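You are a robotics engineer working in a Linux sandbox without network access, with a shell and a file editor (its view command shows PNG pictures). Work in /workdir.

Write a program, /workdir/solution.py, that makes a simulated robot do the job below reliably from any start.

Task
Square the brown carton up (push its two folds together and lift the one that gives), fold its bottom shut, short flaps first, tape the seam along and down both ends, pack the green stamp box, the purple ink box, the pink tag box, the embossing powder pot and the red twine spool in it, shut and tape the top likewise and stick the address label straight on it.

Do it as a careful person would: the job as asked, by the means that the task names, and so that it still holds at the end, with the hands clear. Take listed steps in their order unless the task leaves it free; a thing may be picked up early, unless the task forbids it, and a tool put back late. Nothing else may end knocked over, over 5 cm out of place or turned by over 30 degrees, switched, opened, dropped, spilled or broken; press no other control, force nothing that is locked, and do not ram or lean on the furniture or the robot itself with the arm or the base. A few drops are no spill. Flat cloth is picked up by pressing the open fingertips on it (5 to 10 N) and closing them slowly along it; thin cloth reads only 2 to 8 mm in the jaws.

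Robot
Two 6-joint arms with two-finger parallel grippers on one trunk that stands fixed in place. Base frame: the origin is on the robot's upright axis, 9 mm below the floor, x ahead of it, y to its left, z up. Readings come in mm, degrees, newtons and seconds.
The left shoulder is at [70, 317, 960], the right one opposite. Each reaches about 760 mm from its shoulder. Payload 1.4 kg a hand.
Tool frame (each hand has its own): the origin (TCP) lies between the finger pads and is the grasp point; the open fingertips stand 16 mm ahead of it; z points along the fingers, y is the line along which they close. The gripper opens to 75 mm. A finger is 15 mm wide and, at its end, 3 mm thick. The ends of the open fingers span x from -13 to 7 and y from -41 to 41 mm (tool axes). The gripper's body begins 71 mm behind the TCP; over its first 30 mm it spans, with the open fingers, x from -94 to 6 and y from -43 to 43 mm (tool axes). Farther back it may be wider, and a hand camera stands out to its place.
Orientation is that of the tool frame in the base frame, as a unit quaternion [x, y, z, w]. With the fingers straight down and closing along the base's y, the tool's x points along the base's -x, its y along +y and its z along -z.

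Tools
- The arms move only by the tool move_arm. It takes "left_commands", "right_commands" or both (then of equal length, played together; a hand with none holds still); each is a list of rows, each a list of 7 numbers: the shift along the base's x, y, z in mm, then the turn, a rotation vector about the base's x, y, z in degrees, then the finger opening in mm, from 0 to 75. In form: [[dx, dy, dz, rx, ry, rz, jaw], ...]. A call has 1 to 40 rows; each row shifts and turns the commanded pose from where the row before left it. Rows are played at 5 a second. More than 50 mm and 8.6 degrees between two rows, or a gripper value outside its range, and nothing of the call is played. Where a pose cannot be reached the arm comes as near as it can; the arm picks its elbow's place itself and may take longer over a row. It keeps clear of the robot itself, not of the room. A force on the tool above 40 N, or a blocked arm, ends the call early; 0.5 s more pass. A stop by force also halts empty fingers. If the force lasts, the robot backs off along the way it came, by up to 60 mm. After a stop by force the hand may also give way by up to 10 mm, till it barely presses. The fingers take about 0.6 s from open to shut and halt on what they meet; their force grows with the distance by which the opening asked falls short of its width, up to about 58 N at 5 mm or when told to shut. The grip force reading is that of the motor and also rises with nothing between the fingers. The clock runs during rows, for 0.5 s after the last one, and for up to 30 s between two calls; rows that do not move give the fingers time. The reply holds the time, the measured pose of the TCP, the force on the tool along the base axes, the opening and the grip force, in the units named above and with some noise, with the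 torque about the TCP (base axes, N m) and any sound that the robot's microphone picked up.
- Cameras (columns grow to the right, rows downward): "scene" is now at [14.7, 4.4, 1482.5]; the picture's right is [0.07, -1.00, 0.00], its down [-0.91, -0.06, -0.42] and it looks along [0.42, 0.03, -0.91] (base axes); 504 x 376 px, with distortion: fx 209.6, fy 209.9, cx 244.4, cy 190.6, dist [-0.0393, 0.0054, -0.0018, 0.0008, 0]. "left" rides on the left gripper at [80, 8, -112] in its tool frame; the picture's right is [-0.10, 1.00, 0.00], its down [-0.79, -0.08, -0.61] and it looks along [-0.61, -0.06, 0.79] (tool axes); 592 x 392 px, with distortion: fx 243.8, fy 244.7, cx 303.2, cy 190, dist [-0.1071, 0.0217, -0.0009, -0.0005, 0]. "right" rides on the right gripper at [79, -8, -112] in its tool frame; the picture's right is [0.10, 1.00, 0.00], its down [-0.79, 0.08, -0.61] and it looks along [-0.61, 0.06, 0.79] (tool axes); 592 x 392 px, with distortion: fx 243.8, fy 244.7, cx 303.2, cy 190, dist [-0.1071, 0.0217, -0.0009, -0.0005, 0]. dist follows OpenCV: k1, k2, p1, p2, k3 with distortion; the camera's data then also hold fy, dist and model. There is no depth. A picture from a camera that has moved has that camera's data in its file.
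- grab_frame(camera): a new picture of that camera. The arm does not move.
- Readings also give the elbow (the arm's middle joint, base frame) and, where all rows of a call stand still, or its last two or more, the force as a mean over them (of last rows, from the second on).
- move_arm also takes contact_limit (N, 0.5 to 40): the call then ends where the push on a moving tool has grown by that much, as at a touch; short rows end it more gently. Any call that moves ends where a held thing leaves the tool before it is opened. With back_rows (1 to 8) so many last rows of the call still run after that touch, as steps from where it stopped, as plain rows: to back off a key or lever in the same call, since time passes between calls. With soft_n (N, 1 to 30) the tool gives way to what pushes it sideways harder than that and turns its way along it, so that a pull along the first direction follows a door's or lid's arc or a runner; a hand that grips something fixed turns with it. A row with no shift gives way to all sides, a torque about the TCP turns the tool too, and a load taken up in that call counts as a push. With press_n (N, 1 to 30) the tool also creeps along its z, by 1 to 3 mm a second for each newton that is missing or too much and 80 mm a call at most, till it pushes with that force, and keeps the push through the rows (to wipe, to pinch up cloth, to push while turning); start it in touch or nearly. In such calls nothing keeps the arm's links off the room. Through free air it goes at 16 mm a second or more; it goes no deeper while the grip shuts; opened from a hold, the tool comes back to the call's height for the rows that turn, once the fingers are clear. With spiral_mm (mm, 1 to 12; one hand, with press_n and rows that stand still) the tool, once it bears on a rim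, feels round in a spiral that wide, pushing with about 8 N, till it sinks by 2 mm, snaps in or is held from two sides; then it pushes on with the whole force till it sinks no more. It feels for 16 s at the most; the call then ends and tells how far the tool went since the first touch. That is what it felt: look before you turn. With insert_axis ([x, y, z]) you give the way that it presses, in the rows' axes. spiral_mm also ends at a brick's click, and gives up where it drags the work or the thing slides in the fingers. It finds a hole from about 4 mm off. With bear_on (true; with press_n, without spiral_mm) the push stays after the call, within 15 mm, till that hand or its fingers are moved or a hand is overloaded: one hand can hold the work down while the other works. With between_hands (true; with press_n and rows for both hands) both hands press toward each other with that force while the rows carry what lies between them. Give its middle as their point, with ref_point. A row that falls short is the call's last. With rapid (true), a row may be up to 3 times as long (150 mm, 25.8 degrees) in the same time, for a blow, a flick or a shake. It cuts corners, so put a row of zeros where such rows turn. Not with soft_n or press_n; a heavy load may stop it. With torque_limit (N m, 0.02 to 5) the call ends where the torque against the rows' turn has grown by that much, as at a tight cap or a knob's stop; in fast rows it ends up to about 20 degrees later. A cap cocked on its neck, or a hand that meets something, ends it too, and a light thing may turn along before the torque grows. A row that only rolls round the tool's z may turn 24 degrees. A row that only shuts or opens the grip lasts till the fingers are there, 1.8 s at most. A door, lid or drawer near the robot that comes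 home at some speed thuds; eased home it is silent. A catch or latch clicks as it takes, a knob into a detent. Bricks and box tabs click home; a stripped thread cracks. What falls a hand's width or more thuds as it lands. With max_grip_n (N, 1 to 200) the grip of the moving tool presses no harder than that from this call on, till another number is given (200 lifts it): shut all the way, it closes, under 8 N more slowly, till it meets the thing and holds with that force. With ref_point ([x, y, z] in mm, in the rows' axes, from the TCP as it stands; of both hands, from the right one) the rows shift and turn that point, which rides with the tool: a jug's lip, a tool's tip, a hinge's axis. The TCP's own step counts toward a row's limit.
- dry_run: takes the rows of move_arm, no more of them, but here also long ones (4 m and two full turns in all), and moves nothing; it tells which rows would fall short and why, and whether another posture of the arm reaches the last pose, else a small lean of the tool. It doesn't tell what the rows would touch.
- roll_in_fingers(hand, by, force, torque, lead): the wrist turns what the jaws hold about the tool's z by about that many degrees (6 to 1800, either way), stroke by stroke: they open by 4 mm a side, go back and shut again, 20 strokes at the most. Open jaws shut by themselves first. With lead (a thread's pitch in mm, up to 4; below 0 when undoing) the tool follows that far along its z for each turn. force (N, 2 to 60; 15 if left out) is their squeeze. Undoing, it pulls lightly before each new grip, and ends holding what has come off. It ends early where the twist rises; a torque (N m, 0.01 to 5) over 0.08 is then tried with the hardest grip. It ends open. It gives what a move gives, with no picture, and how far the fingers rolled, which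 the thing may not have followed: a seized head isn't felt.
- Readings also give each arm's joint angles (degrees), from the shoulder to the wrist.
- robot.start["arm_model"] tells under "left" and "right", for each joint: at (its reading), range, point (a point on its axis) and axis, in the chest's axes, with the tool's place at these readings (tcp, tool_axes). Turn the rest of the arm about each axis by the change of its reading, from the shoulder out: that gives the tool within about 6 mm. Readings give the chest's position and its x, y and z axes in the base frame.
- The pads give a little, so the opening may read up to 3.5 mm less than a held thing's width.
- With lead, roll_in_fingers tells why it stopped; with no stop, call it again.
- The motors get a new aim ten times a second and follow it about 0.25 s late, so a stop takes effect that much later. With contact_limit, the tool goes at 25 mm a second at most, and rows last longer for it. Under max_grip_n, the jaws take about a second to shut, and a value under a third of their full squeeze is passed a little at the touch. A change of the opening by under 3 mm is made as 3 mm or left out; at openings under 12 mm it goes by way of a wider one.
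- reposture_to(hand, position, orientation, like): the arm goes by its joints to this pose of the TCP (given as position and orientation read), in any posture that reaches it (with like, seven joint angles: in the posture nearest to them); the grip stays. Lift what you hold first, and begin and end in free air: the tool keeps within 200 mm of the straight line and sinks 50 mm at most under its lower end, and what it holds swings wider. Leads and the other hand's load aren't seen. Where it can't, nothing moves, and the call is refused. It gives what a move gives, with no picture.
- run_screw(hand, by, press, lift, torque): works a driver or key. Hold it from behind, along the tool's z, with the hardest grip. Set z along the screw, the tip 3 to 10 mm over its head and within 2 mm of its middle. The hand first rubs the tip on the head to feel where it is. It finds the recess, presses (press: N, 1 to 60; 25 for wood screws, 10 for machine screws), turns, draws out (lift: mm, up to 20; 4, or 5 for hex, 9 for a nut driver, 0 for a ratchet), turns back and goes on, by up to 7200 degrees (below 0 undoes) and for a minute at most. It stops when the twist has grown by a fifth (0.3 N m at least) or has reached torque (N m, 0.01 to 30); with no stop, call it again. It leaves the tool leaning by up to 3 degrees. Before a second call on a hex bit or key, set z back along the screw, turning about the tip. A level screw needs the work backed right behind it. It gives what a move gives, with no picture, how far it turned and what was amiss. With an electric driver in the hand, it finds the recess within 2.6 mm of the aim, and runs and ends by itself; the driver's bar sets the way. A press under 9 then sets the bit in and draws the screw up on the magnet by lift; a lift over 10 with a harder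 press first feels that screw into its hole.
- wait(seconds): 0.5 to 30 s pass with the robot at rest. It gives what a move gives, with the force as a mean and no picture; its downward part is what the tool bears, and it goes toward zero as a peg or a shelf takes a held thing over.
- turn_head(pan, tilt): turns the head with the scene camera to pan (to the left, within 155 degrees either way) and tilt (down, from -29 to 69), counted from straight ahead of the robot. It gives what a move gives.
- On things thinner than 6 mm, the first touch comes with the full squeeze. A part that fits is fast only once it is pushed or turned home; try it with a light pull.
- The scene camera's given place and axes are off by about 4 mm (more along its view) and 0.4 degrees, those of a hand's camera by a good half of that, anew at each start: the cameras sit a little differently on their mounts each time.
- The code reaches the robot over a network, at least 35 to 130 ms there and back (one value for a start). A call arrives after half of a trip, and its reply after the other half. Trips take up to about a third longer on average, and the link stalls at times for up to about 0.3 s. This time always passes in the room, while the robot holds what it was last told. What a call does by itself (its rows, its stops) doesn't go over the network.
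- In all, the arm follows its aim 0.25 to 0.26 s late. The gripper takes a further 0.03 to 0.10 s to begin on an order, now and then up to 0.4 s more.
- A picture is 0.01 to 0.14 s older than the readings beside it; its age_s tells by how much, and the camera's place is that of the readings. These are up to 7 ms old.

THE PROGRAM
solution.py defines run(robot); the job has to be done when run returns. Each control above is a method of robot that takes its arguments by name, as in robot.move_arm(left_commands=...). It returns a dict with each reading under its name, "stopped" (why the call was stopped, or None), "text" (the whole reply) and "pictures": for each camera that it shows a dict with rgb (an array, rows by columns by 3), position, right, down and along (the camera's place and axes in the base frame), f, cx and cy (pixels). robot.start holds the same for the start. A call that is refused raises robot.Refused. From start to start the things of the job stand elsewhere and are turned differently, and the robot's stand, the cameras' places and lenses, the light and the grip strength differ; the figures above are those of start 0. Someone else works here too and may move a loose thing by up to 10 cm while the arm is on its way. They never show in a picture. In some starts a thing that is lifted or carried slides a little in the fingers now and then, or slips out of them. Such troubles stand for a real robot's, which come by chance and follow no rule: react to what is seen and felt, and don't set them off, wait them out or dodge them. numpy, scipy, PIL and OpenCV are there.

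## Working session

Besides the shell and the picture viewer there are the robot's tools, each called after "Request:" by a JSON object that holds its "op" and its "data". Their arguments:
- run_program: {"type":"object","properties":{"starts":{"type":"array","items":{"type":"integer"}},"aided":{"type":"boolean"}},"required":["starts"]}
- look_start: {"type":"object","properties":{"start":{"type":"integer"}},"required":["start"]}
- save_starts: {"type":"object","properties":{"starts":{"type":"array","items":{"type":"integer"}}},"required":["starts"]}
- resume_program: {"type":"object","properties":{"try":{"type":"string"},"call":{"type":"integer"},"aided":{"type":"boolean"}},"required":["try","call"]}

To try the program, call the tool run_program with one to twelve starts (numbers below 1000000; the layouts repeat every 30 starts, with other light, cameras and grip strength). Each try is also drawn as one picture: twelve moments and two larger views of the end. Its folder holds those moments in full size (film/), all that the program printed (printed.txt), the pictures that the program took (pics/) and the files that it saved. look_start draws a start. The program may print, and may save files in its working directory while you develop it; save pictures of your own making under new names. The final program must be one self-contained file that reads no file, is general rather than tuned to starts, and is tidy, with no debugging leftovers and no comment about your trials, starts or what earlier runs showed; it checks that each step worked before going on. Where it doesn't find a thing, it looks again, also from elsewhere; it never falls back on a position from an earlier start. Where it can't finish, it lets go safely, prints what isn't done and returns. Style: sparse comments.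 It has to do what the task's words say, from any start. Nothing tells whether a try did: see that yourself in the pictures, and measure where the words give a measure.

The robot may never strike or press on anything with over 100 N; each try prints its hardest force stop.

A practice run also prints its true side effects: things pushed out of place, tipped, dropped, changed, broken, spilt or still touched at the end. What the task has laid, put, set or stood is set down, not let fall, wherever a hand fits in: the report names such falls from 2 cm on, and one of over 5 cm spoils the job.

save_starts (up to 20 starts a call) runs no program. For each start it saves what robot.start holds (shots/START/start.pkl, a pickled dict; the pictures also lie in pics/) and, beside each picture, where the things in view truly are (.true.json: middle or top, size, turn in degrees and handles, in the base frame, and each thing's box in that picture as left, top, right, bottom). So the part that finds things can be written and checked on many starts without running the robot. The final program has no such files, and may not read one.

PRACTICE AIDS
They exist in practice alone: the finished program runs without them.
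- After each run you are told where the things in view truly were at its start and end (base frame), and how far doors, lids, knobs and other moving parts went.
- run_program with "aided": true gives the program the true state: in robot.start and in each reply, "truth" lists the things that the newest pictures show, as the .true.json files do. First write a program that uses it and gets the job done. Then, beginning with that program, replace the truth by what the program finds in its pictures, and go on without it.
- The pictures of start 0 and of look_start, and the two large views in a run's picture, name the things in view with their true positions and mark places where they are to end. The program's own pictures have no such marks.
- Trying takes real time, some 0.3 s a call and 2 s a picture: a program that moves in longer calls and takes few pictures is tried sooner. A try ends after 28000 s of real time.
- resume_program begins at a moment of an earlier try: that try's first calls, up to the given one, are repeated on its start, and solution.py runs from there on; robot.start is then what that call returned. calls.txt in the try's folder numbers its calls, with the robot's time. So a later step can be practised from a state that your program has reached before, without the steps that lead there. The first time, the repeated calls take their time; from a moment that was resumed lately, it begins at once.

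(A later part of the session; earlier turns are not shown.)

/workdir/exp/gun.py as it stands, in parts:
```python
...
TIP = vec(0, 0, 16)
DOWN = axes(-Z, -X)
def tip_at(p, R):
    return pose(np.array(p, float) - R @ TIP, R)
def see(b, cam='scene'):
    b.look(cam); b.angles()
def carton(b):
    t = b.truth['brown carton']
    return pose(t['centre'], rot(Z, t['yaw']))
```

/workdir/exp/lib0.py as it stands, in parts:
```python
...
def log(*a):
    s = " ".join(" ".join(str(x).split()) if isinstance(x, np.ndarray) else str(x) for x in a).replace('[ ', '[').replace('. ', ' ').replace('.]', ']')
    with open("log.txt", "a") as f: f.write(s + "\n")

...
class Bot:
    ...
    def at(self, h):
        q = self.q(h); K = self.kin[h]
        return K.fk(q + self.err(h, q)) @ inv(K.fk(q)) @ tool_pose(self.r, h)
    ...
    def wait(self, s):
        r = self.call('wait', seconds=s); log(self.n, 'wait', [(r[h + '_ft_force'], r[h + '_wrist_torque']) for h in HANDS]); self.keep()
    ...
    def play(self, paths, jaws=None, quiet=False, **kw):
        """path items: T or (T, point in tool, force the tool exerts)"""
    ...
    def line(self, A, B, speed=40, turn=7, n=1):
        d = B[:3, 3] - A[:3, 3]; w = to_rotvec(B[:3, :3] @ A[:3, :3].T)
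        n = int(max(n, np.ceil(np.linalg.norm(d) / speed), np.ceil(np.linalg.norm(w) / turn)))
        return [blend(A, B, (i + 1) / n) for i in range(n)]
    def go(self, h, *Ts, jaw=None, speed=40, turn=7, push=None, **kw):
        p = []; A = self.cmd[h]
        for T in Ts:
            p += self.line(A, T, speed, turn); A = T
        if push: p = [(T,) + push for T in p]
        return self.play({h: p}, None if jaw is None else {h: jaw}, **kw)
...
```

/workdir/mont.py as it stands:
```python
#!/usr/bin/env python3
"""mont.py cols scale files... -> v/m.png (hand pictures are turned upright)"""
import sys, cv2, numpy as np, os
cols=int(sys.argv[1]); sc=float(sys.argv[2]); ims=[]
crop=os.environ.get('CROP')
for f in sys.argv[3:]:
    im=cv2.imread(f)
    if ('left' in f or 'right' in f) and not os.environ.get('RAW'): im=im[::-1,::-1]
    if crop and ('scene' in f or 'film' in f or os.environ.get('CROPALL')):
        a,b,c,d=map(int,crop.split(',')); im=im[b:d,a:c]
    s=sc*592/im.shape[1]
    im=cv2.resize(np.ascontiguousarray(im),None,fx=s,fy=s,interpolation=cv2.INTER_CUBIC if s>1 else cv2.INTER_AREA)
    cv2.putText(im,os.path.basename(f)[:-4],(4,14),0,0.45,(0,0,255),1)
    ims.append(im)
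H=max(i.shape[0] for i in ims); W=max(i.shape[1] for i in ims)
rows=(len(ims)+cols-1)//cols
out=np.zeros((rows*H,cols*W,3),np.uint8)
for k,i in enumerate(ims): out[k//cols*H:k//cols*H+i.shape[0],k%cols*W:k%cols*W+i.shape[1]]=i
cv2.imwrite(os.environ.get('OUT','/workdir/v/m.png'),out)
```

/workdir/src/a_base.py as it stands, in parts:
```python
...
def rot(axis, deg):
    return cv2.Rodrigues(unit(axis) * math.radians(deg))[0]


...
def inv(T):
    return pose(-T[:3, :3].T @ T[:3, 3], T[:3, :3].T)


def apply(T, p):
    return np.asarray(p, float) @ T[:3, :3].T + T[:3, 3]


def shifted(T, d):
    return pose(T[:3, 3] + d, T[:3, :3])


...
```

```bash
cd /workdir && cat exp/gun.py exp/e8.py mk.sh fake.py last.sh; cat exp/cals.py | head -30; ls runs
```

```text
ROLLER = vec(234.5, -32.5, 0)
def gun_at(p, az, phi):
    R = rot(Z, az) @ rot(Y, phi) @ rot(X, 90)
    return pose(np.array(p) - R @ ROLLER, R)
TIP = vec(0, 0, 16)
DOWN = axes(-Z, -X)
def tip_at(p, R):
    return pose(np.array(p, float) - R @ TIP, R)
def see(b, cam='scene'):
    b.look(cam); b.angles()
def carton(b):
    t = b.truth['brown carton']
    return pose(t['centre'], rot(Z, t['yaw']))
def run(robot):
    b = Bot(robot, 9)
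    C = carton(b); C[2, 3] = 738
    def L(u, z, lean=35): return tip_at(apply(C, (u, 15, z)), rot(X, -lean) @ DOWN)
    def R(u, z, lean=35): return tip_at(apply(C, (u, 15, z)), rot(X, lean) @ DOWN)
    def tip(h): return apply(inv(C), apply(b.at(h), TIP))
    b.both(L(-122, 60), R(275, 90), jaws={'left': 0, 'right': 0})
    b.both(L(-118, -6), R(270, -6), speed=12); see(b, 'left'); see(b, 'right')
    zl, zr = tip('left')[2], tip('right')[2]; log('table', zl, zr)
    d = C[:3, 0]
    for dz in (1, 3, 4.5, 6, 7.5, 9):
        b.play({'left': [(L(-108, zl), TIP, -3 * Z)] * 4, 'right': [R(275, zr + dz - 2)] * 2 + [R(270, zr + dz), R(265, zr + dz)]}, quiet=True)
        l, r = L(-108, zl), R(258, zr + dz)
        b.play({'left': [(l, TIP, f * d - 3 * Z) for f in (0, 1, 2, 3, 4)], 'right': [(r, TIP, -f * d) for f in (0, 1, 2, 3, 4)]}, quiet=True)
        log('dz', dz, tip('left') - zl * Z, tip('right') - zr * Z)
        F = np.linspace(5, 26, 8)
        b.play({'left': [(l, TIP, f * d - 3 * Z) for f in F], 'right': [(shifted(r, (f - 5) * 0.8 * Z), TIP, -f * d) for f in F]})
        see(b, 'left'); log(b.truth['brown carton left wall']['now'])
        if b.truth['brown carton left wall']['now'] > 5: break
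        b.play({'left': [(l, TIP, f * d - 3 * Z) for f in F[::-2]], 'right': [(shifted(r, (f - 5) * 0.8 * Z), TIP, -f * d) for f in F[::-2]]}, quiet=True)
    see(b); see(b, 'right')
#!/bin/bash
# mk.sh exp.py [run call]
cd /workdir
python3 - "$@" <<'PY'
import sys,pickle,base64
res=None
if len(sys.argv)>2:
    f=open(f'runs/{sys.argv[2]}/states.pkl','rb')
    try:
        while True:
            s=pickle.load(f)
            if s['n']==int(sys.argv[3]): res=base64.b64encode(pickle.dumps(s)).decode()
    except EOFError: pass
    assert res
src=''.join(open(f).read() for f in ('src/a_base.py','exp/cals.py','exp/lib0.py'))+'RESUME=%r\n'%res+''.join(open(f).read() for f in sys.argv[1].split(','))
compile(src,'s','exec'); open('solution.py','w').write(src)
PY
"""Runs solution.py against an ideal robot, to catch errors and unreachable poses."""
import pickle, json, sys, os, numpy as np, shutil
from scipy.spatial.transform import Rotation
ns={}; exec(open('/workdir/solution.py').read(),ns)
n=sys.argv[1]
class R:
    class Refused(Exception): pass
    def __init__(s):
        s.start=pickle.load(open(f'/workdir/shots/{n}/start.pkl','rb'))
        s.start['truth']=[t for c in ('scene','left','right') for t in json.load(open(f'/workdir/shots/{n}/pics/000_{c}.true.json'))['things']]
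        s.r=dict(s.start); s.r.pop('arm_model'); s.K={h:ns['Kinematics'](s.start,h) for h in ('left','right')}
        if ns.get('RESUME'):
            st=pickle.loads(ns['base64'].b64decode(ns['RESUME'])); s.r.update(st['r']); s.T=dict(st['raw'])
        else: s.T={h:ns['tool_pose'](s.r,h) for h in s.K}
    def move_arm(s,**kw):
        for h in s.K:
            q=np.array(s.r[h+'_joint angles'])[[0,1,3,4,5,6]]
            for r in kw.get(h+'_commands',[]):
                s.T[h]=ns['pose'](s.T[h][:3,3]+r[:3],ns['from_rotvec'](r[3:6])@s.T[h][:3,:3]); q=s.K[h].ik(s.T[h],q)[0]; s.r[h+'_width']=r[6]
            s.r[h+'_joint angles']=list(np.insert(q,2,0)); s.r[h+'_position']=list(s.T[h][:3,3]); s.r[h+'_orientation']=list(Rotation.from_matrix(s.T[h][:3,:3]).as_quat())
        return dict(s.r)
    def __getattr__(s,k): return lambda **kw: dict(s.r)
shutil.rmtree('/tmp/fake',ignore_errors=True); os.makedirs('/tmp/fake'); os.chdir('/tmp/fake')
ns['run'](R())
#!/bin/bash
# last.sh cols scale [tail n]
cd /workdir; R=$(ls -d runs/* | tail -1); echo $R; grep -v "look" $R/log.txt | cut -c1-190
[ -n "$1" ] && ./mont.py $1 $2 $(ls $R/p*.png | tail -n ${3:-100}); true
CALS={"209.6_244.4": {"left": [[1.452, -0.463, 0.559, -1.837, -0.388, 1.251], [0.101, -0.062, -0.624, -0.587, -0.19, -0.03], [-0.088, -0.003, -0.056, -0.068, -0.035, -0.03], [0.519, 3.809, -2.915, -0.05, 0.181, 0.117]], "right": [[-2.119, 1.313, -0.572, 3.463, -1.325, -0.037], [-0.119, 0.167, 0.041, -0.577, -0.27, 0.067], [-0.109, -0.008, -0.036, -0.032, -0.008, 0.042], [2.266, 1.216, 5.866, -0.023, 0.062, -0.021]]}, "0": {"left": [[1.452, -0.463, 0.559, -1.837, -0.388, 1.251], [0.101, -0.062, -0.624, -0.587, -0.19, -0.03], [-0.088, -0.003, -0.056, -0.068, -0.035, -0.03], [0.519, 3.809, -2.915, -0.05, 0.181, 0.117]], "right":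 [[-2.119, 1.313, -0.572, 3.463, -1.325, -0.037], [-0.119, 0.167, 0.041, -0.577, -0.27, 0.067], [-0.109, -0.008, -0.036, -0.032, -0.008, 0.042], [2.266, 1.216, 5.866, -0.023, 0.062, -0.021]]}, "224.1_244.4": {"left": [[0.547, -0.063, 0.277, 0.095, -1.685, -3.701], [0.06, 0.244, -0.127, -0.443, -0.288, -0.033], [-0.114, -0.003, 0.021, 0.006, -0.053, -0.022], [-3.973, 0.996, -1.982, -0.116, -0.213, -0.027]], "right": [[-1.193, 1.028, -0.753, 3.912, 0.708, 0.764], [-0.236, 0.016, 0.081, -0.335, -0.325, 0.021], [-0.137, -0.023, -0.02, -0.002, -0.021, 0.022], [0.671, 1.078, 0.583, 0.018, -0.098, -0.091]]}, "9": {"left": [[0.547, -0.063, 0.277, 0.095, -1.685, -3.701], [0.06, 0.244, -0.127, -0.443, -0.288, -0.033], [-0.114, -0.003, 0.021, 0.006, -0.053, -0.022], [-3.973, 0.996, -1.982, -0.116, -0.213, -0.027]], "right": [[-1.193, 1.028, -0.753, 3.912, 0.708, 0.764], [-0.236, 0.016, 0.081, -0.335, -0.325, 0.021], [-0.137, -0.023, -0.02, -0.002, -0.021, 0.022], [0.671, 1.078, 0.583, 0.018, -0.098, -0.091]]}, "233.7_244.4": {"left": [[0.342, 0.121, 0.128, -0.678, 1.2, -0.928], [0.098, 0.283, -0.146, -0.477, -0.06, -0.017], [-0.068, -0.006, 0.008, -0.008, -0.047, -0.022], [-0.787, 0.112, -8.598, -0.12, 0.118, 0.114]], "right": [[-0.264, 0.003, 0.161, -0.703, -0.886, -1.612], [0.079, 0.345, 0.023, -0.323, -0.342, -0.052], [-0.097, -0.003, -0.003, -0.04, -0.008, -0.002], [1.773, 1.913, 1.595, -0.08, 0.087, 0.005]]}, "11": {"left": [[0.342, 0.121, 0.128, -0.678, 1.2, -0.928], [0.098, 0.283, -0.146, -0.477, -0.06, -0.017], [-0.068, -0.006, 0.008, -0.008, -0.047, -0.022], [-0.787, 0.112, -8.598, -0.12, 0.118, 0.114]], "right": [[-0.264, 0.003, 0.161, -0.703, -0.886, -1.612], [0.079, 0.345, 0.023, -0.323, -0.342, -0.052], [-0.097, -0.003, -0.003, -0.04, -0.008, -0.002], [1.773, 1.913, 1.595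, -0.08, 0.087, 0.005]]}}
MODEL={'arm_model': {'left': {'at': [-59.1, 1.26, 0.0, 107.03, 71.32, 90.65, -58.88], 'range': [[-148.0, 173.0], [-88.0, 118.0], [0.0, 0.0], [2.0, 175.0], [-88.0, 88.0], [2.0, 178.0], [-118.0, 118.0]], 'point': [[60.0, 300.0, -40.9], [70.3, 317.1, 0.0], [70.3, 317.1, 0.0], [73.3, 322.1, 263.9], [202.4, 537.9, 244.0], [222.9, 572.2, 170.3], [202.4, 538.7, 134.7]], 'axis': [[0.0, 0.0, -1.0], [-0.8581, 0.5135, 0.0], [0.0, 0.0, 0.0], [-0.8581, 0.5135, 0.0], [-0.8581, 0.5135, 0.0], [0.5135, 0.8581, 0.0068], [0.0063, -0.0117, 0.9999]], 'slides': [False, False, False, False, False, False, False], 'tcp': [157.6, 540.1, 4.0], 'tool_axes': [[-1.0, -0.0041, 0.0063], [-0.004, 0.9999, 0.0117], [-0.0063, 0.0117, -0.9999]]}, 'right': {'at': [49.64, 27.95, 0.0, 73.07, 78.8, 90.09, 49.41], 'range': [[-148.0, 173.0], [-88.0, 118.0], [0.0, 0.0], [2.0, 175.0], [-88.0, 88.0], [2.0, 178.0], [-118.0, 118.0]], 'point': [[60.0, -300.0, -40.9], [72.9, -284.7, 0.0], [72.9, -284.7, 0.0], [153.1, -190.5, 233.2], [316.2, 1.5, 245.3], [342.0, 31.8, 171.4], [316.5, 1.8, 136.0]], 'axis': [[0.0, 0.0, 1.0], [-0.762, 0.6475, 0.0], [0.0, 0.0, 0.0], [-0.762, 0.6475, 0.0], [-0.762, 0.6475, 0.0], [-0.6475, -0.762, -0.0032], [0.0032, 0.0015, -1.0]], 'slides': [False, False, False, False, False, False, False], 'tcp': [272.9, 1.8, 4.8], 'tool_axes': [[-1.0, -0.0041, -0.0032], [-0.0042, 1.0, 0.0015], [0.0032, 0.0015, -1.0]]}}, 'chest position': [0.0, -0.2, 960.0], 'chest axes': [[1.0, -0.0003, 0.0], [0.0003, 1.0, 0.0], [0.0, 0.0, 1.0]]}
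003_start0
004_start0
005_start0
005_start11
005_start9
006_start9
007_start9
008_start9
009_start9
010_start9
011_start9
```

```bash
cd /workdir && cat runs/011_start9/log.txt | cut -c1-200; cat runs/011_start9/calls.txt | cut -c1-120 | tail -30; ./mont.py 2 1.3 $(ls runs/011_start9/p*.png | tail -4)
```

```text
11 t13 l [519 163 813] err [0.4 -0.3 1.5] [0.3 -0.2 0.2] F [-11 0 1] push [-0.1 -0.3 -0.2] w 0.0 
11 t13 r [505 -253 839] err [0.4 -1.5 -1.7] [-0.5 -0.5 -0.2] F [-11 1 -1] push [-0.8 0.1 0.5] w 0.0 
12 t15 l [519 161 752] err [1.2 1.5 7.3] [0.2 -0.4 0.1] F [-4 -0 3] push [0 -1.3 -1.7] w 0.0 
12 t15 r [507 -249 752] err [2.1 -2.1 6.4] [-0.3 -0.3 -0 ] F [-4 -1 4] push [0.4 1.4 -1.8] w 0.0 
13 look left
       BT=0 BW=178 FT=0 LB=0 LT=0 LW=2 RB=0 ([499.0, 33.0, 742.0], -92.0, 0)
14 look right
       BB=0 BT=0 BW=178 FT=0 LB=0 LT=0 LW=2 ([499.0, 33.0, 742.0], -92.0, 0)
table 1.2211641882521462 0.358212013496086
dz 1 [-109 15.4 0.5] [249.9 14.8 4.1]
17 t20 l [516 142 755] err [-1.8 -7.4 2.9] [-0.7 -0.1 -0.7] F [4 24 2] push [-1.1 -25 -2.7] w 0.0 
17 t20 r [508 -217 778] err [3.2 18 8.8] [2.7 -0.7 0.6] F [8 -24 -1] push [-0.2 23.3 0 ] w 0.0 
18 look left
       BB=0 BT=0 BW=178 FB=0 LB=0 LT=0 LW=2 ([496.0, 47.0, 749.0], -91.0, 3)
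2.0
dz 3 [-108 14.7 0.2] [251.4 13.4 5.1]
22 t28 l [515 141 755] err [-3 -8.9 2.8] [-1.1 0.7 -0.4] F [10 24 3] push [-0.8 -24.7 -2.7] w 0.0 
22 t28 r [510 -218 781] err [4.7 16.6 10 ] [2.8 -1 0.5] F [3 -22 2] push [-0 23.6 -0.4] w 0.0 
23 look left
       BB=0 BT=0 BW=169 FB=0 LB=0 LT=0 LW=10 ([493.0, 44.0, 743.0], -89.0, 0)
10.9
24 look scene
       BB=0 BT=0 BW=169 LB=0 LT=0 LW=10 RB=0 ([493.0, 44.0, 743.0], -89.0, 0)
25 look right
       BT=0 BW=169 LB=0 LT=0 LW=10 RB=0 RW=10 ([493.0, 44.0, 743.0], -89.0, 0)
1 3.6 s move_arm
2 5.7 s move_arm
3 5.7 s grab_frame
4 6.7 s move_arm
5 6.8 s grab_frame
6 8.8 s move_arm
7 8.8 s grab_frame
8 10.8 s move_arm
9 10.9 s grab_frame
10 10.9 s grab_frame
11 12.7 s move_arm
12 15.1 s move_arm
13 15.2 s grab_frame
14 15.3 s grab_frame
15 16.6 s move_arm
16 18.3 s move_arm
17 20.5 s move_arm
18 20.6 s grab_frame
19 22.2 s move_arm
20 23.6 s move_arm
21 25.2 s move_arm
22 27.5 s move_arm
23 27.5 s grab_frame
24 27.6 s grab_frame
25 27.7 s grab_frame
```

View /workdir/v/m.png

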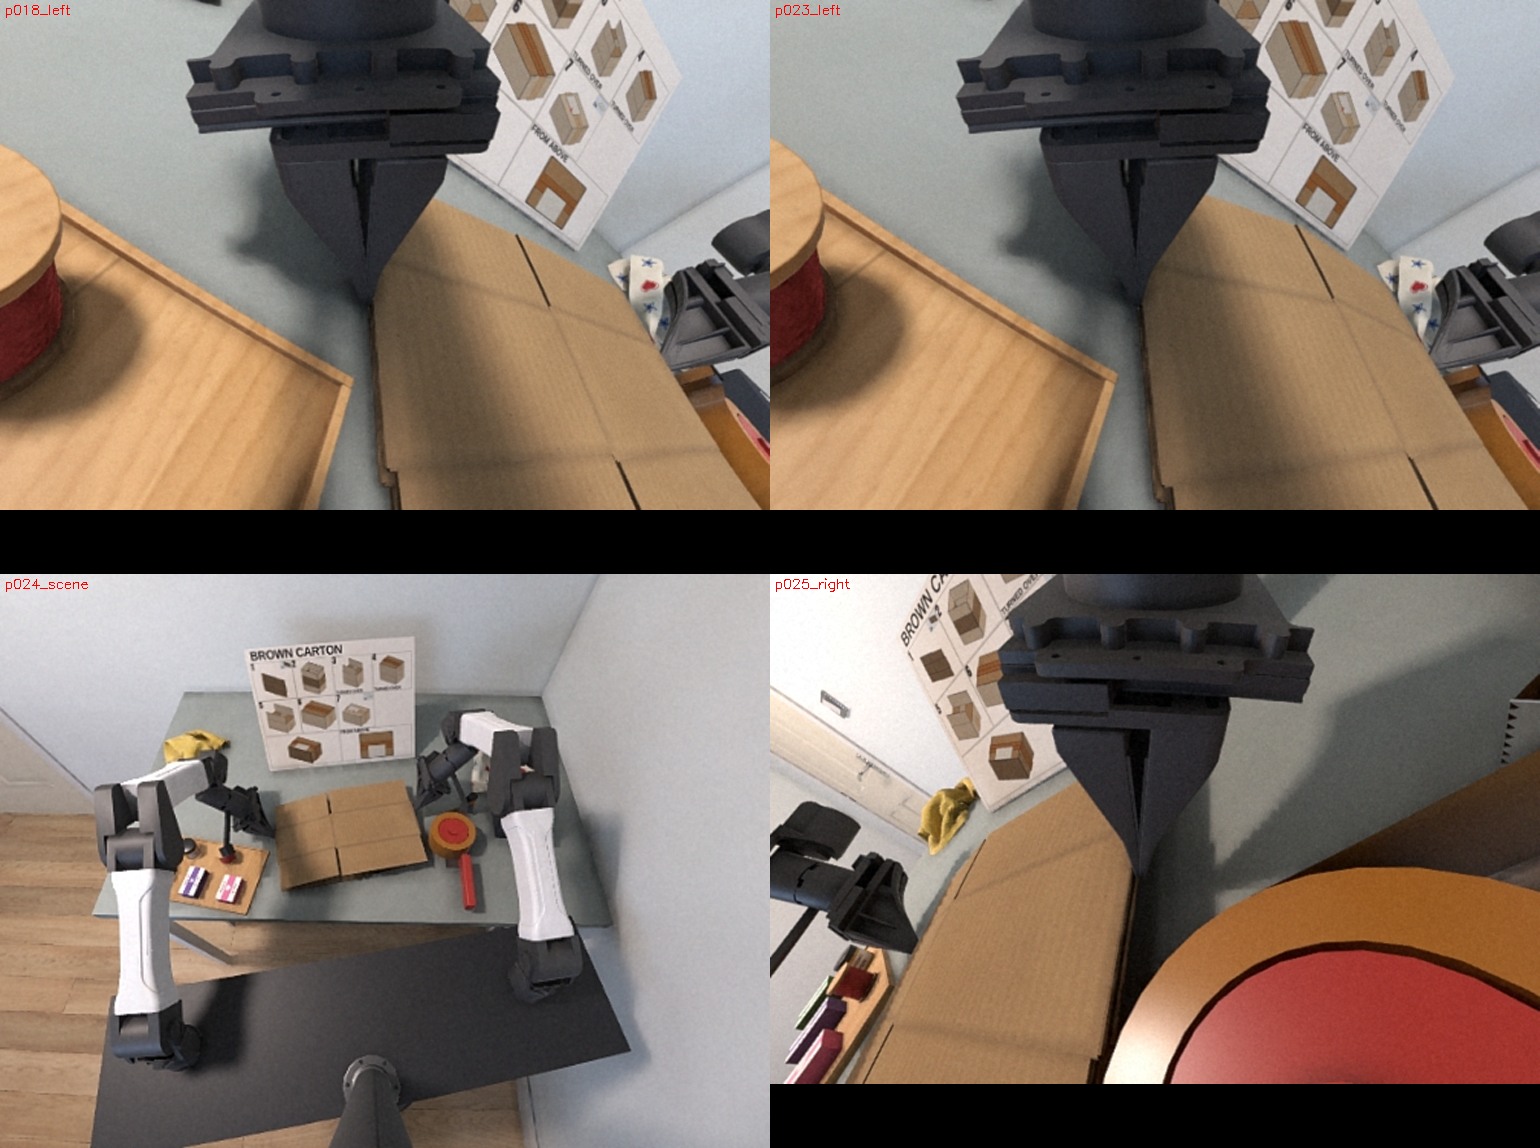

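```bash
cd /workdir && cat > exp/e9.py <<'EOF'
def run(robot):
    b = Bot(robot, 9)
    C = carton(b); C[2, 3] = 739
    def L(u, z, lean=35): return tip_at(apply(C, (u, 17, z)), rot(X, -lean) @ DOWN)
    def R(u, z, lean=35): return tip_at(apply(C, (u, 12, z)), rot(X, lean) @ DOWN)
    def tip(h): return apply(inv(C), apply(b.at(h), TIP))
    log(tip('left'), tip('right'))
    d = C[:3, 0]
    ul = tip('left')[0]
    def arc(ths):
        pl, pr = [], []
        for th in ths:
            f = np.interp(th, (10, 14, 20, 40, 60), (20, 12, 6, 2, 0.5))
            r = np.interp(th, (10, 30, 60, 80), (150, 150, 140, 120))
            s, c = math.sin(math.radians(th)), math.cos(math.radians(th))
            pl.append((L(ul, 0, np.interp(th, (40, 90, 130), (35, 45, 55))), TIP, f * d - 2 * Z))
            pr.append((R(110 + r * c, r * s), TIP, -f * d))
        b.play({'left': pl, 'right': pr}); log(tip('left'), tip('right')); see(b)
    arc(np.linspace(11, 30, 10))
    arc(np.linspace(33, 60, 8))
    arc(np.linspace(64, 90, 7))
    b.go('right', R(150, 115), speed=10); see(b)
    b.go('right', R(200, 115), speed=10); see(b)
    b.wait(10); see(b)
EOF
./mk.sh exp/gun.py,exp/e9.py 011_start9 25 && python3 fake.py 9
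```

```text
(no output)
```

Request:
{"op": "resume_program", "data": {"try": "011_start9", "call": 25, "aided": true}}

```text
start 9: the program ran to its end; ended at 49 s after 12 calls; force stops 0; side effects: carton is still touched; carton right is still touched; carton back is still touched; carton left is still touched; picture: runs/012_start9/film.png
truly, at the start (base frame, mm): brown carton middle [471.0, 29.0, 742.0], turned -91.0 degrees; green stamp box middle [448.0, 426.0, 762.0], turned -21.0 degrees; brown carton inside top [426.0, 30.0, 819.0], turned -91.0 degrees; purple ink box middle [417.0, 344.0, 760.0], turned -21.0 degrees; pink tag box middle [385.0, 259.0, 758.0], turned -21.0 degrees; embossing powder pot middle [510.0, 358.0, 766.0], turned -21.0 degrees; red twine spool middle [476.0, 269.0, 767.0], turned -21.0 degrees; address label middle [432.0, -468.0, 816.0], turned -102.0 degrees; red tape gun middle [393.0, -287.0, 770.0], turned -11.0 degrees; label feeder middle [458.0, -474.0, 778.0], turned -102.0 degrees; brown carton right bottom flap middle [382.0, -150.0, 745.0], turned to -0.0 degrees (shut 90.0, open 0.0); brown carton back bottom flap middle [379.0, -119.0, 752.0], turned to 0.0 degrees (shut 90.0, open 0.0); order goods board middle [449.0, 327.0, 746.0], turned -21.0 degrees; brown carton back wall middle [468.0, -121.0, 752.0], turned to 178.0 degrees (shut 90.0, open 0.0); brown carton back top flap middle [556.0, -123.0, 752.0], turned to 0.0 degrees (shut 90.0, open 0.0)
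truly, at the end (base frame, mm): brown carton middle [494.0, 50.0, 743.0], turned -90.0 degrees; green stamp box middle [448.0, 426.0, 762.0], turned -21.0 degrees; brown carton inside top [449.0, 50.0, 819.0], turned -90.0 degrees; purple ink box middle [417.0, 344.0, 760.0], turned -21.0 degrees; pink tag box middle [385.0, 259.0, 758.0], turned -21.0 degrees; embossing powder pot middle [510.0, 358.0, 766.0], turned -21.0 degrees; red twine spool middle [476.0, 269.0, 767.0], turned -21.0 degrees; brown carton left wall middle [494.0, 112.0, 806.0], turned to 53.6 degrees (shut 90.0, open 0.0); brown carton right wall middle [493.0, -101.0, 804.0], turned to 53.6 degrees (shut 90.0, open 0.0); brown carton left top flap middle [579.0, 111.0, 806.0], turned to 0.0 degrees (shut 90.0, open 0.0); brown carton right top flap middle [578.0, -102.0, 803.0], turned to -0.0 degrees (shut 90.0, open 0.0); brown carton back wall middle [493.0, -39.0, 867.0], turned to 126.4 degrees (shut 90.0, open 0.0); brown carton back top flap middle [582.0, -40.0, 867.0], turned to 0.0 degrees (shut 90.0, open 0.0); brown carton front top flap middle [582.0, 49.0, 743.0], turned to 0.1 degrees (shut 90.0, open 0.0); brown carton left bottom flap middle [409.0, 112.0, 806.0], turned to 0.0 degrees (shut 90.0, open 0.0); brown carton right bottom flap middle [408.0, -101.0, 803.0], turned to -0.0 degrees (shut 90.0, open 0.0)
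truly, parts that move: brown carton right bottom flap turns from 90 (shut) to 0 (open) degrees: -0 at the start, -0 to -0 on the way, -0 at the end; brown carton back bottom flap turns from 90 (shut) to 0 (open) degrees: 0 at the start, 0 to 0 on the way, 0 at the end; brown carton back wall turns from 90 (shut) to 0 (open) degrees: 178 at the start, 88.6 to 178 on the way, 126.4 at the end; brown carton back top flap turns from 90 (shut) to 0 (open) degrees: 0 at the start, 0 to 0 on the way, 0 at the end; brown carton left wall turns from 90 (shut) to 0 (open) degrees: 2 at the start, 2 to 91.4 on the way, 53.6 at the end; brown carton left bottom flap turns from 90 (shut) to 0 (open) degrees: 0 at the start, 0 to 0 on the way, 0 at the end; brown carton left top flap turns from 90 (shut) to 0 (open) degrees: 0 at the start, 0 to 0 on the way, 0 at the end; brown carton front bottom flap turns from 90 (shut) to 0 (open) degrees: 0 at the start, 0 to 0 on the way, 0 at the end
```

```bash
cd /workdir && ./last.sh 3 1
```

```text
runs/012_start9
[-86.9 23.1 3.2] [252.4 12.4 29.6]
26 t30 l [516 147 753] err [7.3 6.6 1.3] [0.6 -1.3 0.8] F [4 6 2] push [-0.5 -5.2 -2.7] w 0.0 
26 t30 r [511 -219 821] err [1.6 -14 -5.8] [-1.7 -0.2 -0.3] F [10 -8 -2] push [0 6.2 -0 ] w 0.0 
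[-93.5 24.9 1.2] [254.4 13.5 68.9]
       BT=0 BW=169 FT=0 LB=0 LT=0 LW=10 RB=0 RW=10 ([493.0, 44.0, 754.0], -89.0, 6)
28 t33 l [516 156 752] err [7.1 14.4 0.7] [2.6 -1 0.8] F [-1 5 4] push [0.1 -4.7 -3.6] w 0.0 
28 t33 r [512 -167 870] err [4.3 -21.7 -3 ] [-5 -0.9 -0.6] F [11 -4 2] push [0.3 6.5 -0.8] w 0.0 
[-101.7 24.8 0.2] [202.9 16.2 117.5]
       BB=0 BT=0 BW=130 FT=0 LB=0 LT=0 LW=49 RB=0 RW=49 ([493.0, 51.0, 743.0], -90.0, 0)
30 t35 l [516 157 751] err [7.3 15 0.9] [2.7 -1 1 ] F [-7 3 4] push [0.1 -5.2 -3.6] w 0.0 
30 t35 r [514 -72 904] err [7.5 2.8 32.2] [2.9 -2.8 -0.7] F [-4 -2 6] push [0.1 3.6 -6.7] w 0.0 
[-102.3 25 0.4] [106.7 20.3 152.7]
       BT=0 BW=88 FT=0 LB=0 LT=0 LW=91 RB=0 RW=91 ([494.0, 51.0, 744.0], -90.0, 1)
32 t36 r [514 -112 898] err [6 3 30.8] [3.7 -1.6 -0.8] F [4 -2 7] push [1.1 2.7 -7.4] w 0.0 
       BT=0 BW=104 FT=0 LB=0 LT=0 LW=75 RB=0 RW=75 ([493.0, 51.0, 744.0], -90.0, 1)
34 t38 r [510 -163 875] err [1.3 2 7.8] [1 -1 0] F [2 -0 2] push [-0.4 0.2 -1.9] w 0.0 
       BB=0 BT=0 BW=126 FT=0 LB=0 LT=0 LW=53 RB=0 RW=53 ([493.0, 50.0, 743.0], -90.0, 0)
36 wait [([0.0, 3.8, 2.6], [0.05, 0.12, 0.0]), ([-3.4, -1.2, 1.2], [0.1, -0.02, 0.01])]
       BB=0 BT=0 BW=126 FT=0 LB=0 LT=0 LW=53 RB=0 RW=53 ([494.0, 50.0, 743.0], -90.0, 0)
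```

View /workdir/v/m.png

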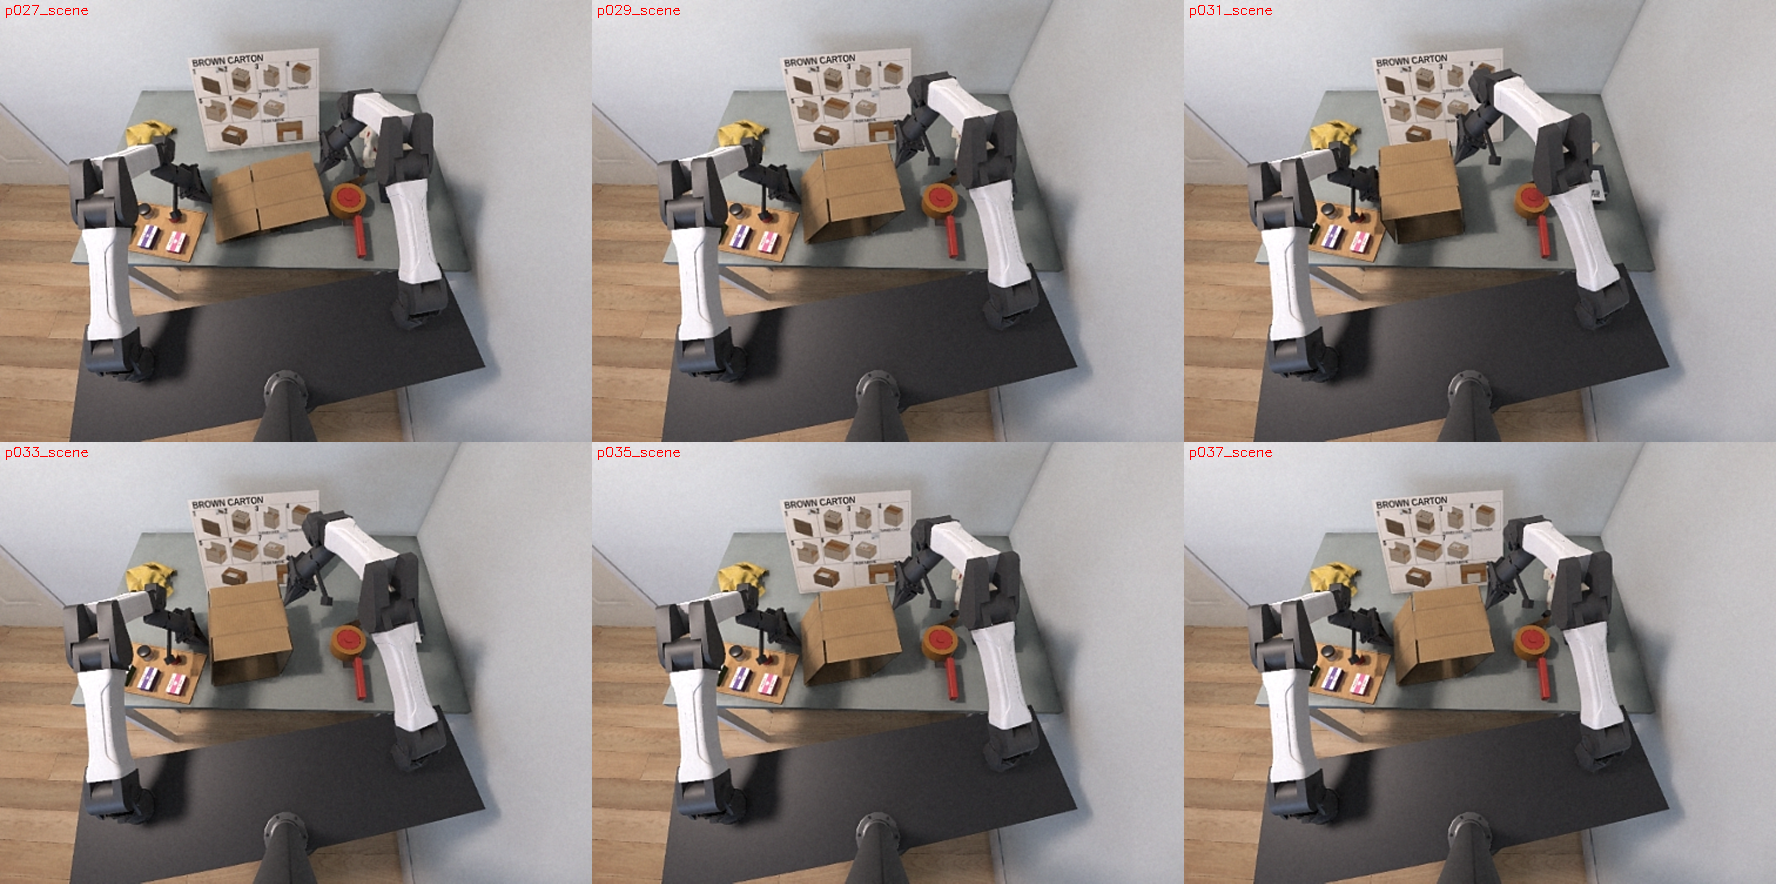

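```bash
cd /workdir && cat > exp/e10.py <<'EOF'
def run(robot):
    b = Bot(robot, 9)
    C = carton(b); C[2, 3] = 739
    def L(u, z, lean=35): return tip_at(apply(C, (u, 22, z)), rot(X, -lean) @ DOWN)
    def R(u, z, lean=35): return tip_at(apply(C, (u, 20, z)), rot(X, lean) @ DOWN)
    def tip(h): return apply(inv(C), apply(b.at(h), TIP))
    log(tip('left'), tip('right'))
    ul = tip('left')[0]
    b.go('right', R(113, 153), R(130, 170), R(180, 170), speed=8); see(b)
    b.wait(10); see(b)
    b.go('left', L(ul, 0, 55), push=(TIP, -3 * Z))
    for th in (100, 112):
        c, s = math.cos(math.radians(th)), math.sin(math.radians(th))
        b.go('right', R(200, 120))
        n = 14
        b.play({'left': [(L(ul, 0, 55), TIP, -3 * Z + min(4, i * .5) * C[:3, 0]) for i in range(n)],
                'right': [(T, TIP, -min(4, i * .5) * C[:3, 0]) for i, T in enumerate(b.line(R(200, 120), R(108 + 125 * c, 125 * s), n=n))]})
        log(tip('left'), tip('right')); see(b)
        b.play({'left': [(L(ul, 0, 55), TIP, -3 * Z + max(0, 3 - i) * C[:3, 0]) for i in range(8)], 'right': b.line(b.cmd['right'], R(200, 120), n=8)})
        see(b)
    b.wait(20); see(b); see(b, 'left'); see(b, 'right')
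EOF
./mk.sh exp/gun.py,exp/e10.py 012_start9 31 && python3 fake.py 9
```

```text
(no output)
```

Request:
{"op": "resume_program", "data": {"try": "012_start9", "call": 31, "aided": true}}

```text
start 9: the program ran to its end; ended at 84 s after 19 calls; force stops 0; side effects: none; picture: runs/013_start9/film.png
truly, at the start (base frame, mm): brown carton middle [471.0, 29.0, 742.0], turned -91.0 degrees; green stamp box middle [448.0, 426.0, 762.0], turned -21.0 degrees; brown carton inside top [426.0, 30.0, 819.0], turned -91.0 degrees; purple ink box middle [417.0, 344.0, 760.0], turned -21.0 degrees; pink tag box middle [385.0, 259.0, 758.0], turned -21.0 degrees; embossing powder pot middle [510.0, 358.0, 766.0], turned -21.0 degrees; red twine spool middle [476.0, 269.0, 767.0], turned -21.0 degrees; address label middle [432.0, -468.0, 816.0], turned -102.0 degrees; red tape gun middle [393.0, -287.0, 770.0], turned -11.0 degrees; label feeder middle [458.0, -474.0, 778.0], turned -102.0 degrees; brown carton right bottom flap middle [382.0, -150.0, 745.0], turned to -0.0 degrees (shut 90.0, open 0.0); brown carton back bottom flap middle [379.0, -119.0, 752.0], turned to 0.0 degrees (shut 90.0, open 0.0); order goods board middle [449.0, 327.0, 746.0], turned -21.0 degrees; brown carton back wall middle [468.0, -121.0, 752.0], turned to 178.0 degrees (shut 90.0, open 0.0); brown carton back top flap middle [556.0, -123.0, 752.0], turned to 0.0 degrees (shut 90.0, open 0.0)
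truly, at the end (base frame, mm): brown carton middle [493.0, 41.0, 742.0], turned -91.0 degrees; green stamp box middle [448.0, 426.0, 762.0], turned -21.0 degrees; brown carton inside top [448.0, 42.0, 819.0], turned -91.0 degrees; purple ink box middle [417.0, 344.0, 760.0], turned -21.0 degrees; pink tag box middle [385.0, 259.0, 758.0], turned -21.0 degrees; embossing powder pot middle [510.0, 358.0, 766.0], turned -21.0 degrees; red twine spool middle [476.0, 269.0, 767.0], turned -21.0 degrees; address label middle [432.0, -468.0, 816.0], turned -102.0 degrees; brown carton back wall middle [491.0, -81.0, 832.0], turned to 145.1 degrees (shut 90.0, open 0.0); brown carton left wall middle [494.0, 86.0, 789.0], turned to 34.9 degrees (shut 90.0, open 0.0); brown carton right wall middle [490.0, -126.0, 786.0], turned to 34.9 degrees (shut 90.0, open 0.0); brown carton back top flap middle [580.0, -83.0, 832.0], turned to 0.0 degrees (shut 90.0, open 0.0); brown carton right top flap middle [575.0, -127.0, 786.0], turned to -0.0 degrees (shut 90.0, open 0.0); brown carton left top flap middle [578.0, 85.0, 789.0], turned to 0.0 degrees (shut 90.0, open 0.0); brown carton left bottom flap middle [409.0, 87.0, 789.0], turned to 0.0 degrees (shut 90.0, open 0.0); brown carton back bottom flap middle [402.0, -80.0, 832.0], turned to 0.0 degrees (shut 90.0, open 0.0)
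truly, parts that move: brown carton right bottom flap turns from 90 (shut) to 0 (open) degrees: -0 at the start, -0 to -0 on the way, -0 at the end; brown carton back bottom flap turns from 90 (shut) to 0 (open) degrees: 0 at the start, 0 to 0 on the way, 0 at the end; brown carton back wall turns from 90 (shut) to 0 (open) degrees: 178 at the start, 88.6 to 178 on the way, 145.1 at the end; brown carton back top flap turns from 90 (shut) to 0 (open) degrees: 0 at the start, 0 to 0 on the way, 0 at the end; brown carton left wall turns from 90 (shut) to 0 (open) degrees: 10.9 at the start, 10.6 to 91.4 on the way, 34.9 at the end; brown carton right wall turns from 90 (shut) to 0 (open) degrees: 10.9 at the start, 10.6 to 91.4 on the way, 34.9 at the end; brown carton left top flap turns from 90 (shut) to 0 (open) degrees: 0 at the start, 0 to 0 on the way, 0 at the end; brown carton left bottom flap turns from 90 (shut) to 0 (open) degrees: -0 at the start, -0 to -0 on the way, 0 at the end
```

```bash
cd /workdir && ./last.sh 3 1 3
```

```text
runs/013_start9
[-95.7 22.2 0.4] [113.4 21.2 152.7]
32 t38 r [515 -138 919] err [0.8 -0.2 -3.2] [-0.2 0.3 -0.1] F [5 0 0] push [0.3 -0.2 0.6] w 0.0 
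       BB=0 BT=0 BW=145 FB=0 LB=0 LT=0 LW=35 RW=35 ([493.0, 42.0, 742.0], -91.0, 0)
34 wait [([-0.9, 1.3, 2.6], [0.15, -0.01, -0.01]), ([4.0, 0.6, -0.2], [-0.01, -0.04, -0.02])]
       BB=0 BT=0 BW=145 FB=0 LB=0 LT=0 LW=35 RW=35 ([493.0, 42.0, 742.0], -91.0, 0)
36 t50 l [514 155 748] err [-1.9 -5.2 0.2] [0.3 0.5 -0.3] F [-9 -5 5] push [-0 1.3 -2 ] w 0.0 
37 t51 r [513 -157 870] err [-1.3 1 -2.4] [-0.3 0.7 -0 ] F [8 0 1] push [0.4 -0.2 0.5] w 0.0 
38 t55 l [513 151 749] err [-2.7 -8.5 0.3] [-0.7 0.5 -0.7] F [-2 -0 2] push [0.1 -1.6 -2.2] w 0.0 
38 t55 r [511 -27 886] err [-3 17.9 11 ] [3.4 -0.6 1.4] F [-7 -2 -0] push [0.4 0.8 -0.8] w 0.0 
[-87.1 19.1 0.5] [67.7 16.9 134.7]
       BB=0 BT=0 BW=145 FB=0 LB=0 LT=0 LW=34 RW=34 ([493.0, 41.0, 742.0], -91.0, 0)
40 t57 l [514 155 748] err [-1.8 -5.3 -0.2] [-0.6 0.4 -0.3] F [-1 -1 3] push [-0.1 2 -2.3] w 0.0 
40 t57 r [515 -157 869] err [1.4 1.1 -3.6] [-0.2 0.1 0.2] F [-2 1 -2] push [0.1 -0.4 0.7] w 0.0 
       BB=0 BT=0 BW=145 LB=0 LT=0 LW=34 RB=0 RW=34 ([493.0, 41.0, 742.0], -91.0, 0)
42 t58 r [516 -157 869] err [1.6 1.2 -3.5] [-0.1 0.1 0 ] F [2 -0 -0] push [0.2 -0.5 0.7] w 0.0 
43 t61 l [513 151 749] err [-2.6 -9 0.4] [-0.8 0.5 -0.7] F [4 1 1] push [-0.1 -1.3 -2.2] w 0.0 
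43 t61 r [511 -1 878] err [-2.8 18.7 10.4] [3.3 -0.8 1.5] F [-10 -4 0] push [0.2 0.6 -0.6] w 0.0 
[-86.6 19.2 0.6] [41.8 17.1 126.9]
       BB=0 BT=0 BW=145 FB=0 LB=0 LT=0 LW=34 RW=34 ([493.0, 41.0, 742.0], -91.0, 0)
45 t63 l [515 155 748] err [-1.3 -5.2 -0.1] [-0.6 0.8 -0.3] F [1 0 3] push [0.6 1.5 -2.7] w 0.0 
45 t63 r [514 -158 868] err [-0.1 0.3 -3.9] [-0.2 0.5 0.2] F [8 1 -1] push [0.5 -0.3 0.7] w 0.0 
       BB=0 BT=0 BW=145 LB=0 LT=0 LW=34 RB=0 RW=34 ([493.0, 41.0, 742.0], -91.0, 0)
47 wait [([1.0, -0.3, 2.6], [-0.03, -0.01, 0.01]), ([0.8, 0.2, -0.5], [-0.01, -0.04, -0.02])]
       BB=0 BT=0 BW=145 LB=0 LT=0 LW=34 RB=0 RW=34 ([493.0, 41.0, 742.0], -91.0, 0)
       BB=0 BT=0 BW=145 LB=0 LT=0 LW=34 RB=0 RW=34 ([493.0, 41.0, 742.0], -91.0, 0)
       BB=0 BT=0 BW=145 LB=0 LT=0 LW=34 RT=0 RW=34 ([493.0, 41.0, 742.0], -91.0, 0)
```

View /workdir/v/m.png

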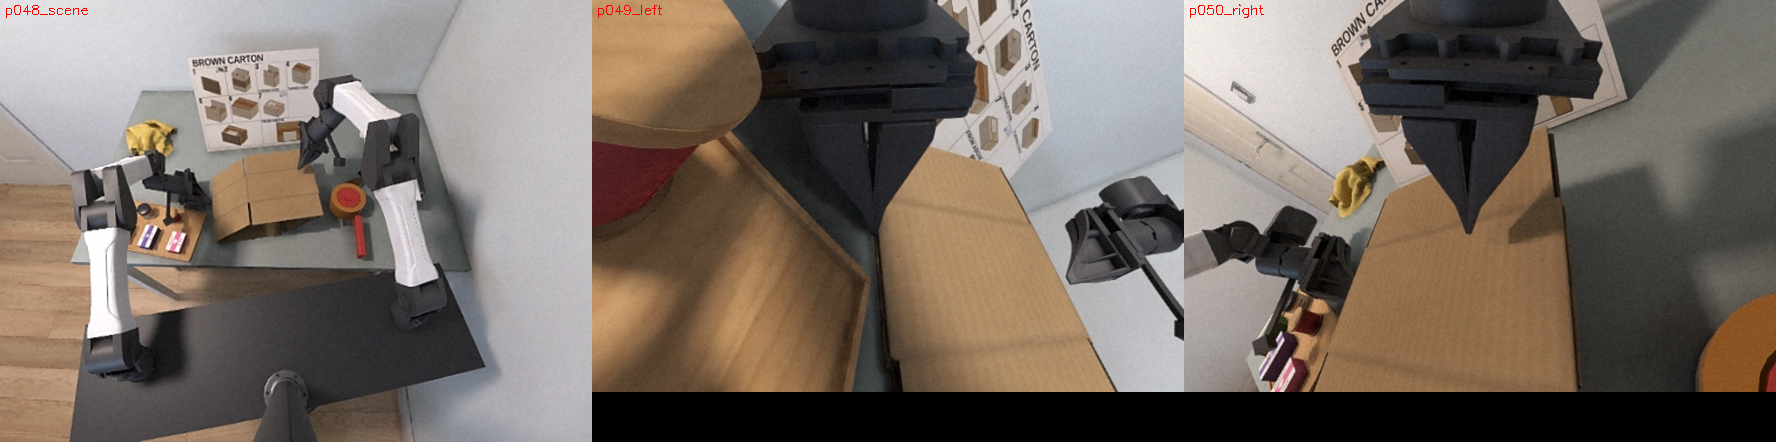

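```bash
cd /workdir && cat > exp/e11.py <<'EOF'
def run(robot):
    b = Bot(robot, 9)
    C = carton(b); C[2, 3] = 739
    def L(u, z, lean=35): return tip_at(apply(C, (u, 22, z)), rot(X, -lean) @ DOWN)
    def R(u, z, lean=35): return tip_at(apply(C, (u, 20, z)), rot(X, lean) @ DOWN)
    def tip(h): return apply(inv(C), apply(b.at(h), TIP))
    d = C[:3, 0]
    def arc(th):
        c, s = math.cos(math.radians(th)), math.sin(math.radians(th))
        return (R(113 + 152 * c, 152 * s + 2, np.interp(th, (90, 140), (35, 0))), TIP, -(c * d + s * Z) * np.interp(th, (90, 140), (10, 3)) + 3.5 * (-s * d + c * Z))
    b.play({'right': [arc(91)] * 3})
    b.go('left', L(-120, 30), L(-190, 150), L(-250, 220), speed=25); see(b)
    for a in (100, 120, 140):
        b.play({'right': [arc(t) for t in np.linspace(a - 8, a + 10, 6)]}); log(tip('right')); see(b)
    T = b.cmd['right']
    b.go('right', shifted(T, 30 * Z), shifted(T, 130 * Z + 40 * d), speed=8); see(b)
    b.wait(20); see(b); see(b, 'left'); see(b, 'right')
EOF
./mk.sh exp/gun.py,exp/e11.py 012_start9 31 && python3 fake.py 9
```

```text
UNREACHABLE left [516.  250.2 902.1] [-5.8 63.8 31.2 88.  56.7 -2.7] 1.0238896967652453 0.27407612397685754
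UNREACHABLE right [514.  -45.3 905.1] [20.6 70.5 14.6 79.9 62.3 21.4] 2.419029377595854 0.6362515931600426
UNREACHABLE right [514.  -10.4 897. ] [26.4 76.9  2.3 86.  71.4 26.6] 22.610288435583538 1.8611894828888185
UNREACHABLE right [514.   38.1 869.9] [34.  79.8  2.  86.2 84.3 33.1] 54.433289522088074 4.659991203930404
UNREACHABLE right [514.  -71.2 943.3] [16.4 67.  14.6 83.7 56.1 17.8] 1.9894077883199714 0.5219344951393041
```

Request:
{"op": "resume_program", "data": {"try": "012_start9", "call": 31, "aided": true}}

```text
start 9: the program ran to its end; ended at 57 s after 10 calls; force stops 0; side effects: carton right is still touched; carton left is still touched; picture: runs/014_start9/film.png
truly, at the start (base frame, mm): brown carton middle [471.0, 29.0, 742.0], turned -91.0 degrees; green stamp box middle [448.0, 426.0, 762.0], turned -21.0 degrees; brown carton inside top [426.0, 30.0, 819.0], turned -91.0 degrees; purple ink box middle [417.0, 344.0, 760.0], turned -21.0 degrees; pink tag box middle [385.0, 259.0, 758.0], turned -21.0 degrees; embossing powder pot middle [510.0, 358.0, 766.0], turned -21.0 degrees; red twine spool middle [476.0, 269.0, 767.0], turned -21.0 degrees; address label middle [432.0, -468.0, 816.0], turned -102.0 degrees; red tape gun middle [393.0, -287.0, 770.0], turned -11.0 degrees; label feeder middle [458.0, -474.0, 778.0], turned -102.0 degrees; brown carton right bottom flap middle [382.0, -150.0, 745.0], turned to -0.0 degrees (shut 90.0, open 0.0); brown carton back bottom flap middle [379.0, -119.0, 752.0], turned to 0.0 degrees (shut 90.0, open 0.0); order goods board middle [449.0, 327.0, 746.0], turned -21.0 degrees; brown carton back wall middle [468.0, -121.0, 752.0], turned to 178.0 degrees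 (shut 90.0, open 0.0); brown carton back top flap middle [556.0, -123.0, 752.0], turned to 0.0 degrees (shut 90.0, open 0.0)
truly, at the end (base frame, mm): brown carton middle [493.0, 51.0, 744.0], turned -90.0 degrees; green stamp box middle [448.0, 426.0, 762.0], turned -21.0 degrees; purple ink box middle [417.0, 344.0, 760.0], turned -21.0 degrees; pink tag box middle [385.0, 259.0, 758.0], turned -21.0 degrees; embossing powder pot middle [510.0, 358.0, 766.0], turned -21.0 degrees; red twine spool middle [476.0, 269.0, 767.0], turned -21.0 degrees; address label middle [432.0, -468.0, 816.0], turned -102.0 degrees; brown carton left wall middle [493.0, 163.0, 822.0], turned to 95.4 degrees (shut 90.0, open 0.0); brown carton left top flap middle [578.0, 164.0, 822.0], turned to 0.0 degrees (shut 90.0, open 0.0); brown carton right wall middle [494.0, -50.0, 819.0], turned to 95.4 degrees (shut 90.0, open 0.0); brown carton right top flap middle [579.0, -50.0, 819.0], turned to -0.0 degrees (shut 90.0, open 0.0); brown carton back wall middle [493.0, 62.0, 897.0], turned to 84.6 degrees (shut 90.0, open 0.0); brown carton back top flap middle [582.0, 63.0, 897.0], turned to 0.0 degrees (shut 90.0, open 0.0); brown carton left bottom flap middle [408.0, 163.0, 822.0], turned to -0.0 degrees (shut 90.0, open 0.0); brown carton right bottom flap middle [409.0, -51.0, 819.0], turned to -0.0 degrees (shut 90.0, open 0.0); brown carton back bottom flap middle [404.0, 62.0, 897.0], turned to 0.0 degrees (shut 90.0, open 0.0)
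truly, parts that move: brown carton right bottom flap turns from 90 (shut) to 0 (open) degrees: -0 at the start, -0 to -0 on the way, -0 at the end; brown carton back bottom flap turns from 90 (shut) to 0 (open) degrees: 0 at the start, 0 to 0 on the way, 0 at the end; brown carton back wall turns from 90 (shut) to 0 (open) degrees: 178 at the start, 84.6 to 178 on the way, 84.6 at the end; brown carton back top flap turns from 90 (shut) to 0 (open) degrees: 0 at the start, 0 to 0 on the way, 0 at the end; brown carton left wall turns from 90 (shut) to 0 (open) degrees: 91.4 at the start, 91.4 to 95.4 on the way, 95.4 at the end; brown carton left top flap turns from 90 (shut) to 0 (open) degrees: 0 at the start, 0 to 0 on the way, 0 at the end; brown carton right wall turns from 90 (shut) to 0 (open) degrees: 91.4 at the start, 91.4 to 95.4 on the way, 95.4 at the end; brown carton right top flap turns from 90 (shut) to 0 (open) degrees: -0 at the start, -0 to -0 on the way, -0 at the end
UNREACHABLE left [516.  250.2 902.1] [-5.8 63.8 31.2 88.  56.7 -2.7] 1.0238896967652453 0.27407612397685754
UNREACHABLE right [514.  -45.3 905.1] [20.6 70.5 14.6 79.9 62.3 21.4] 2.419029377595854 0.6362515931600426
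UNREACHABLE right [514.  -10.4 897. ] [26.4 76.9  2.3 86.  71.4 26.6] 22.610288435583538 1.8611894828888185
UNREACHABLE right [514.   38.1 869.9] [34.  79.8  2.  86.2 84.3 33.1] 54.433289522088074 4.659991203930404
UNREACHABLE right [514.  -71.2 943.3] [16.4 67.  14.6 83.7 56.1 17.8] 1.9894077883199714 0.5219344951393041
```

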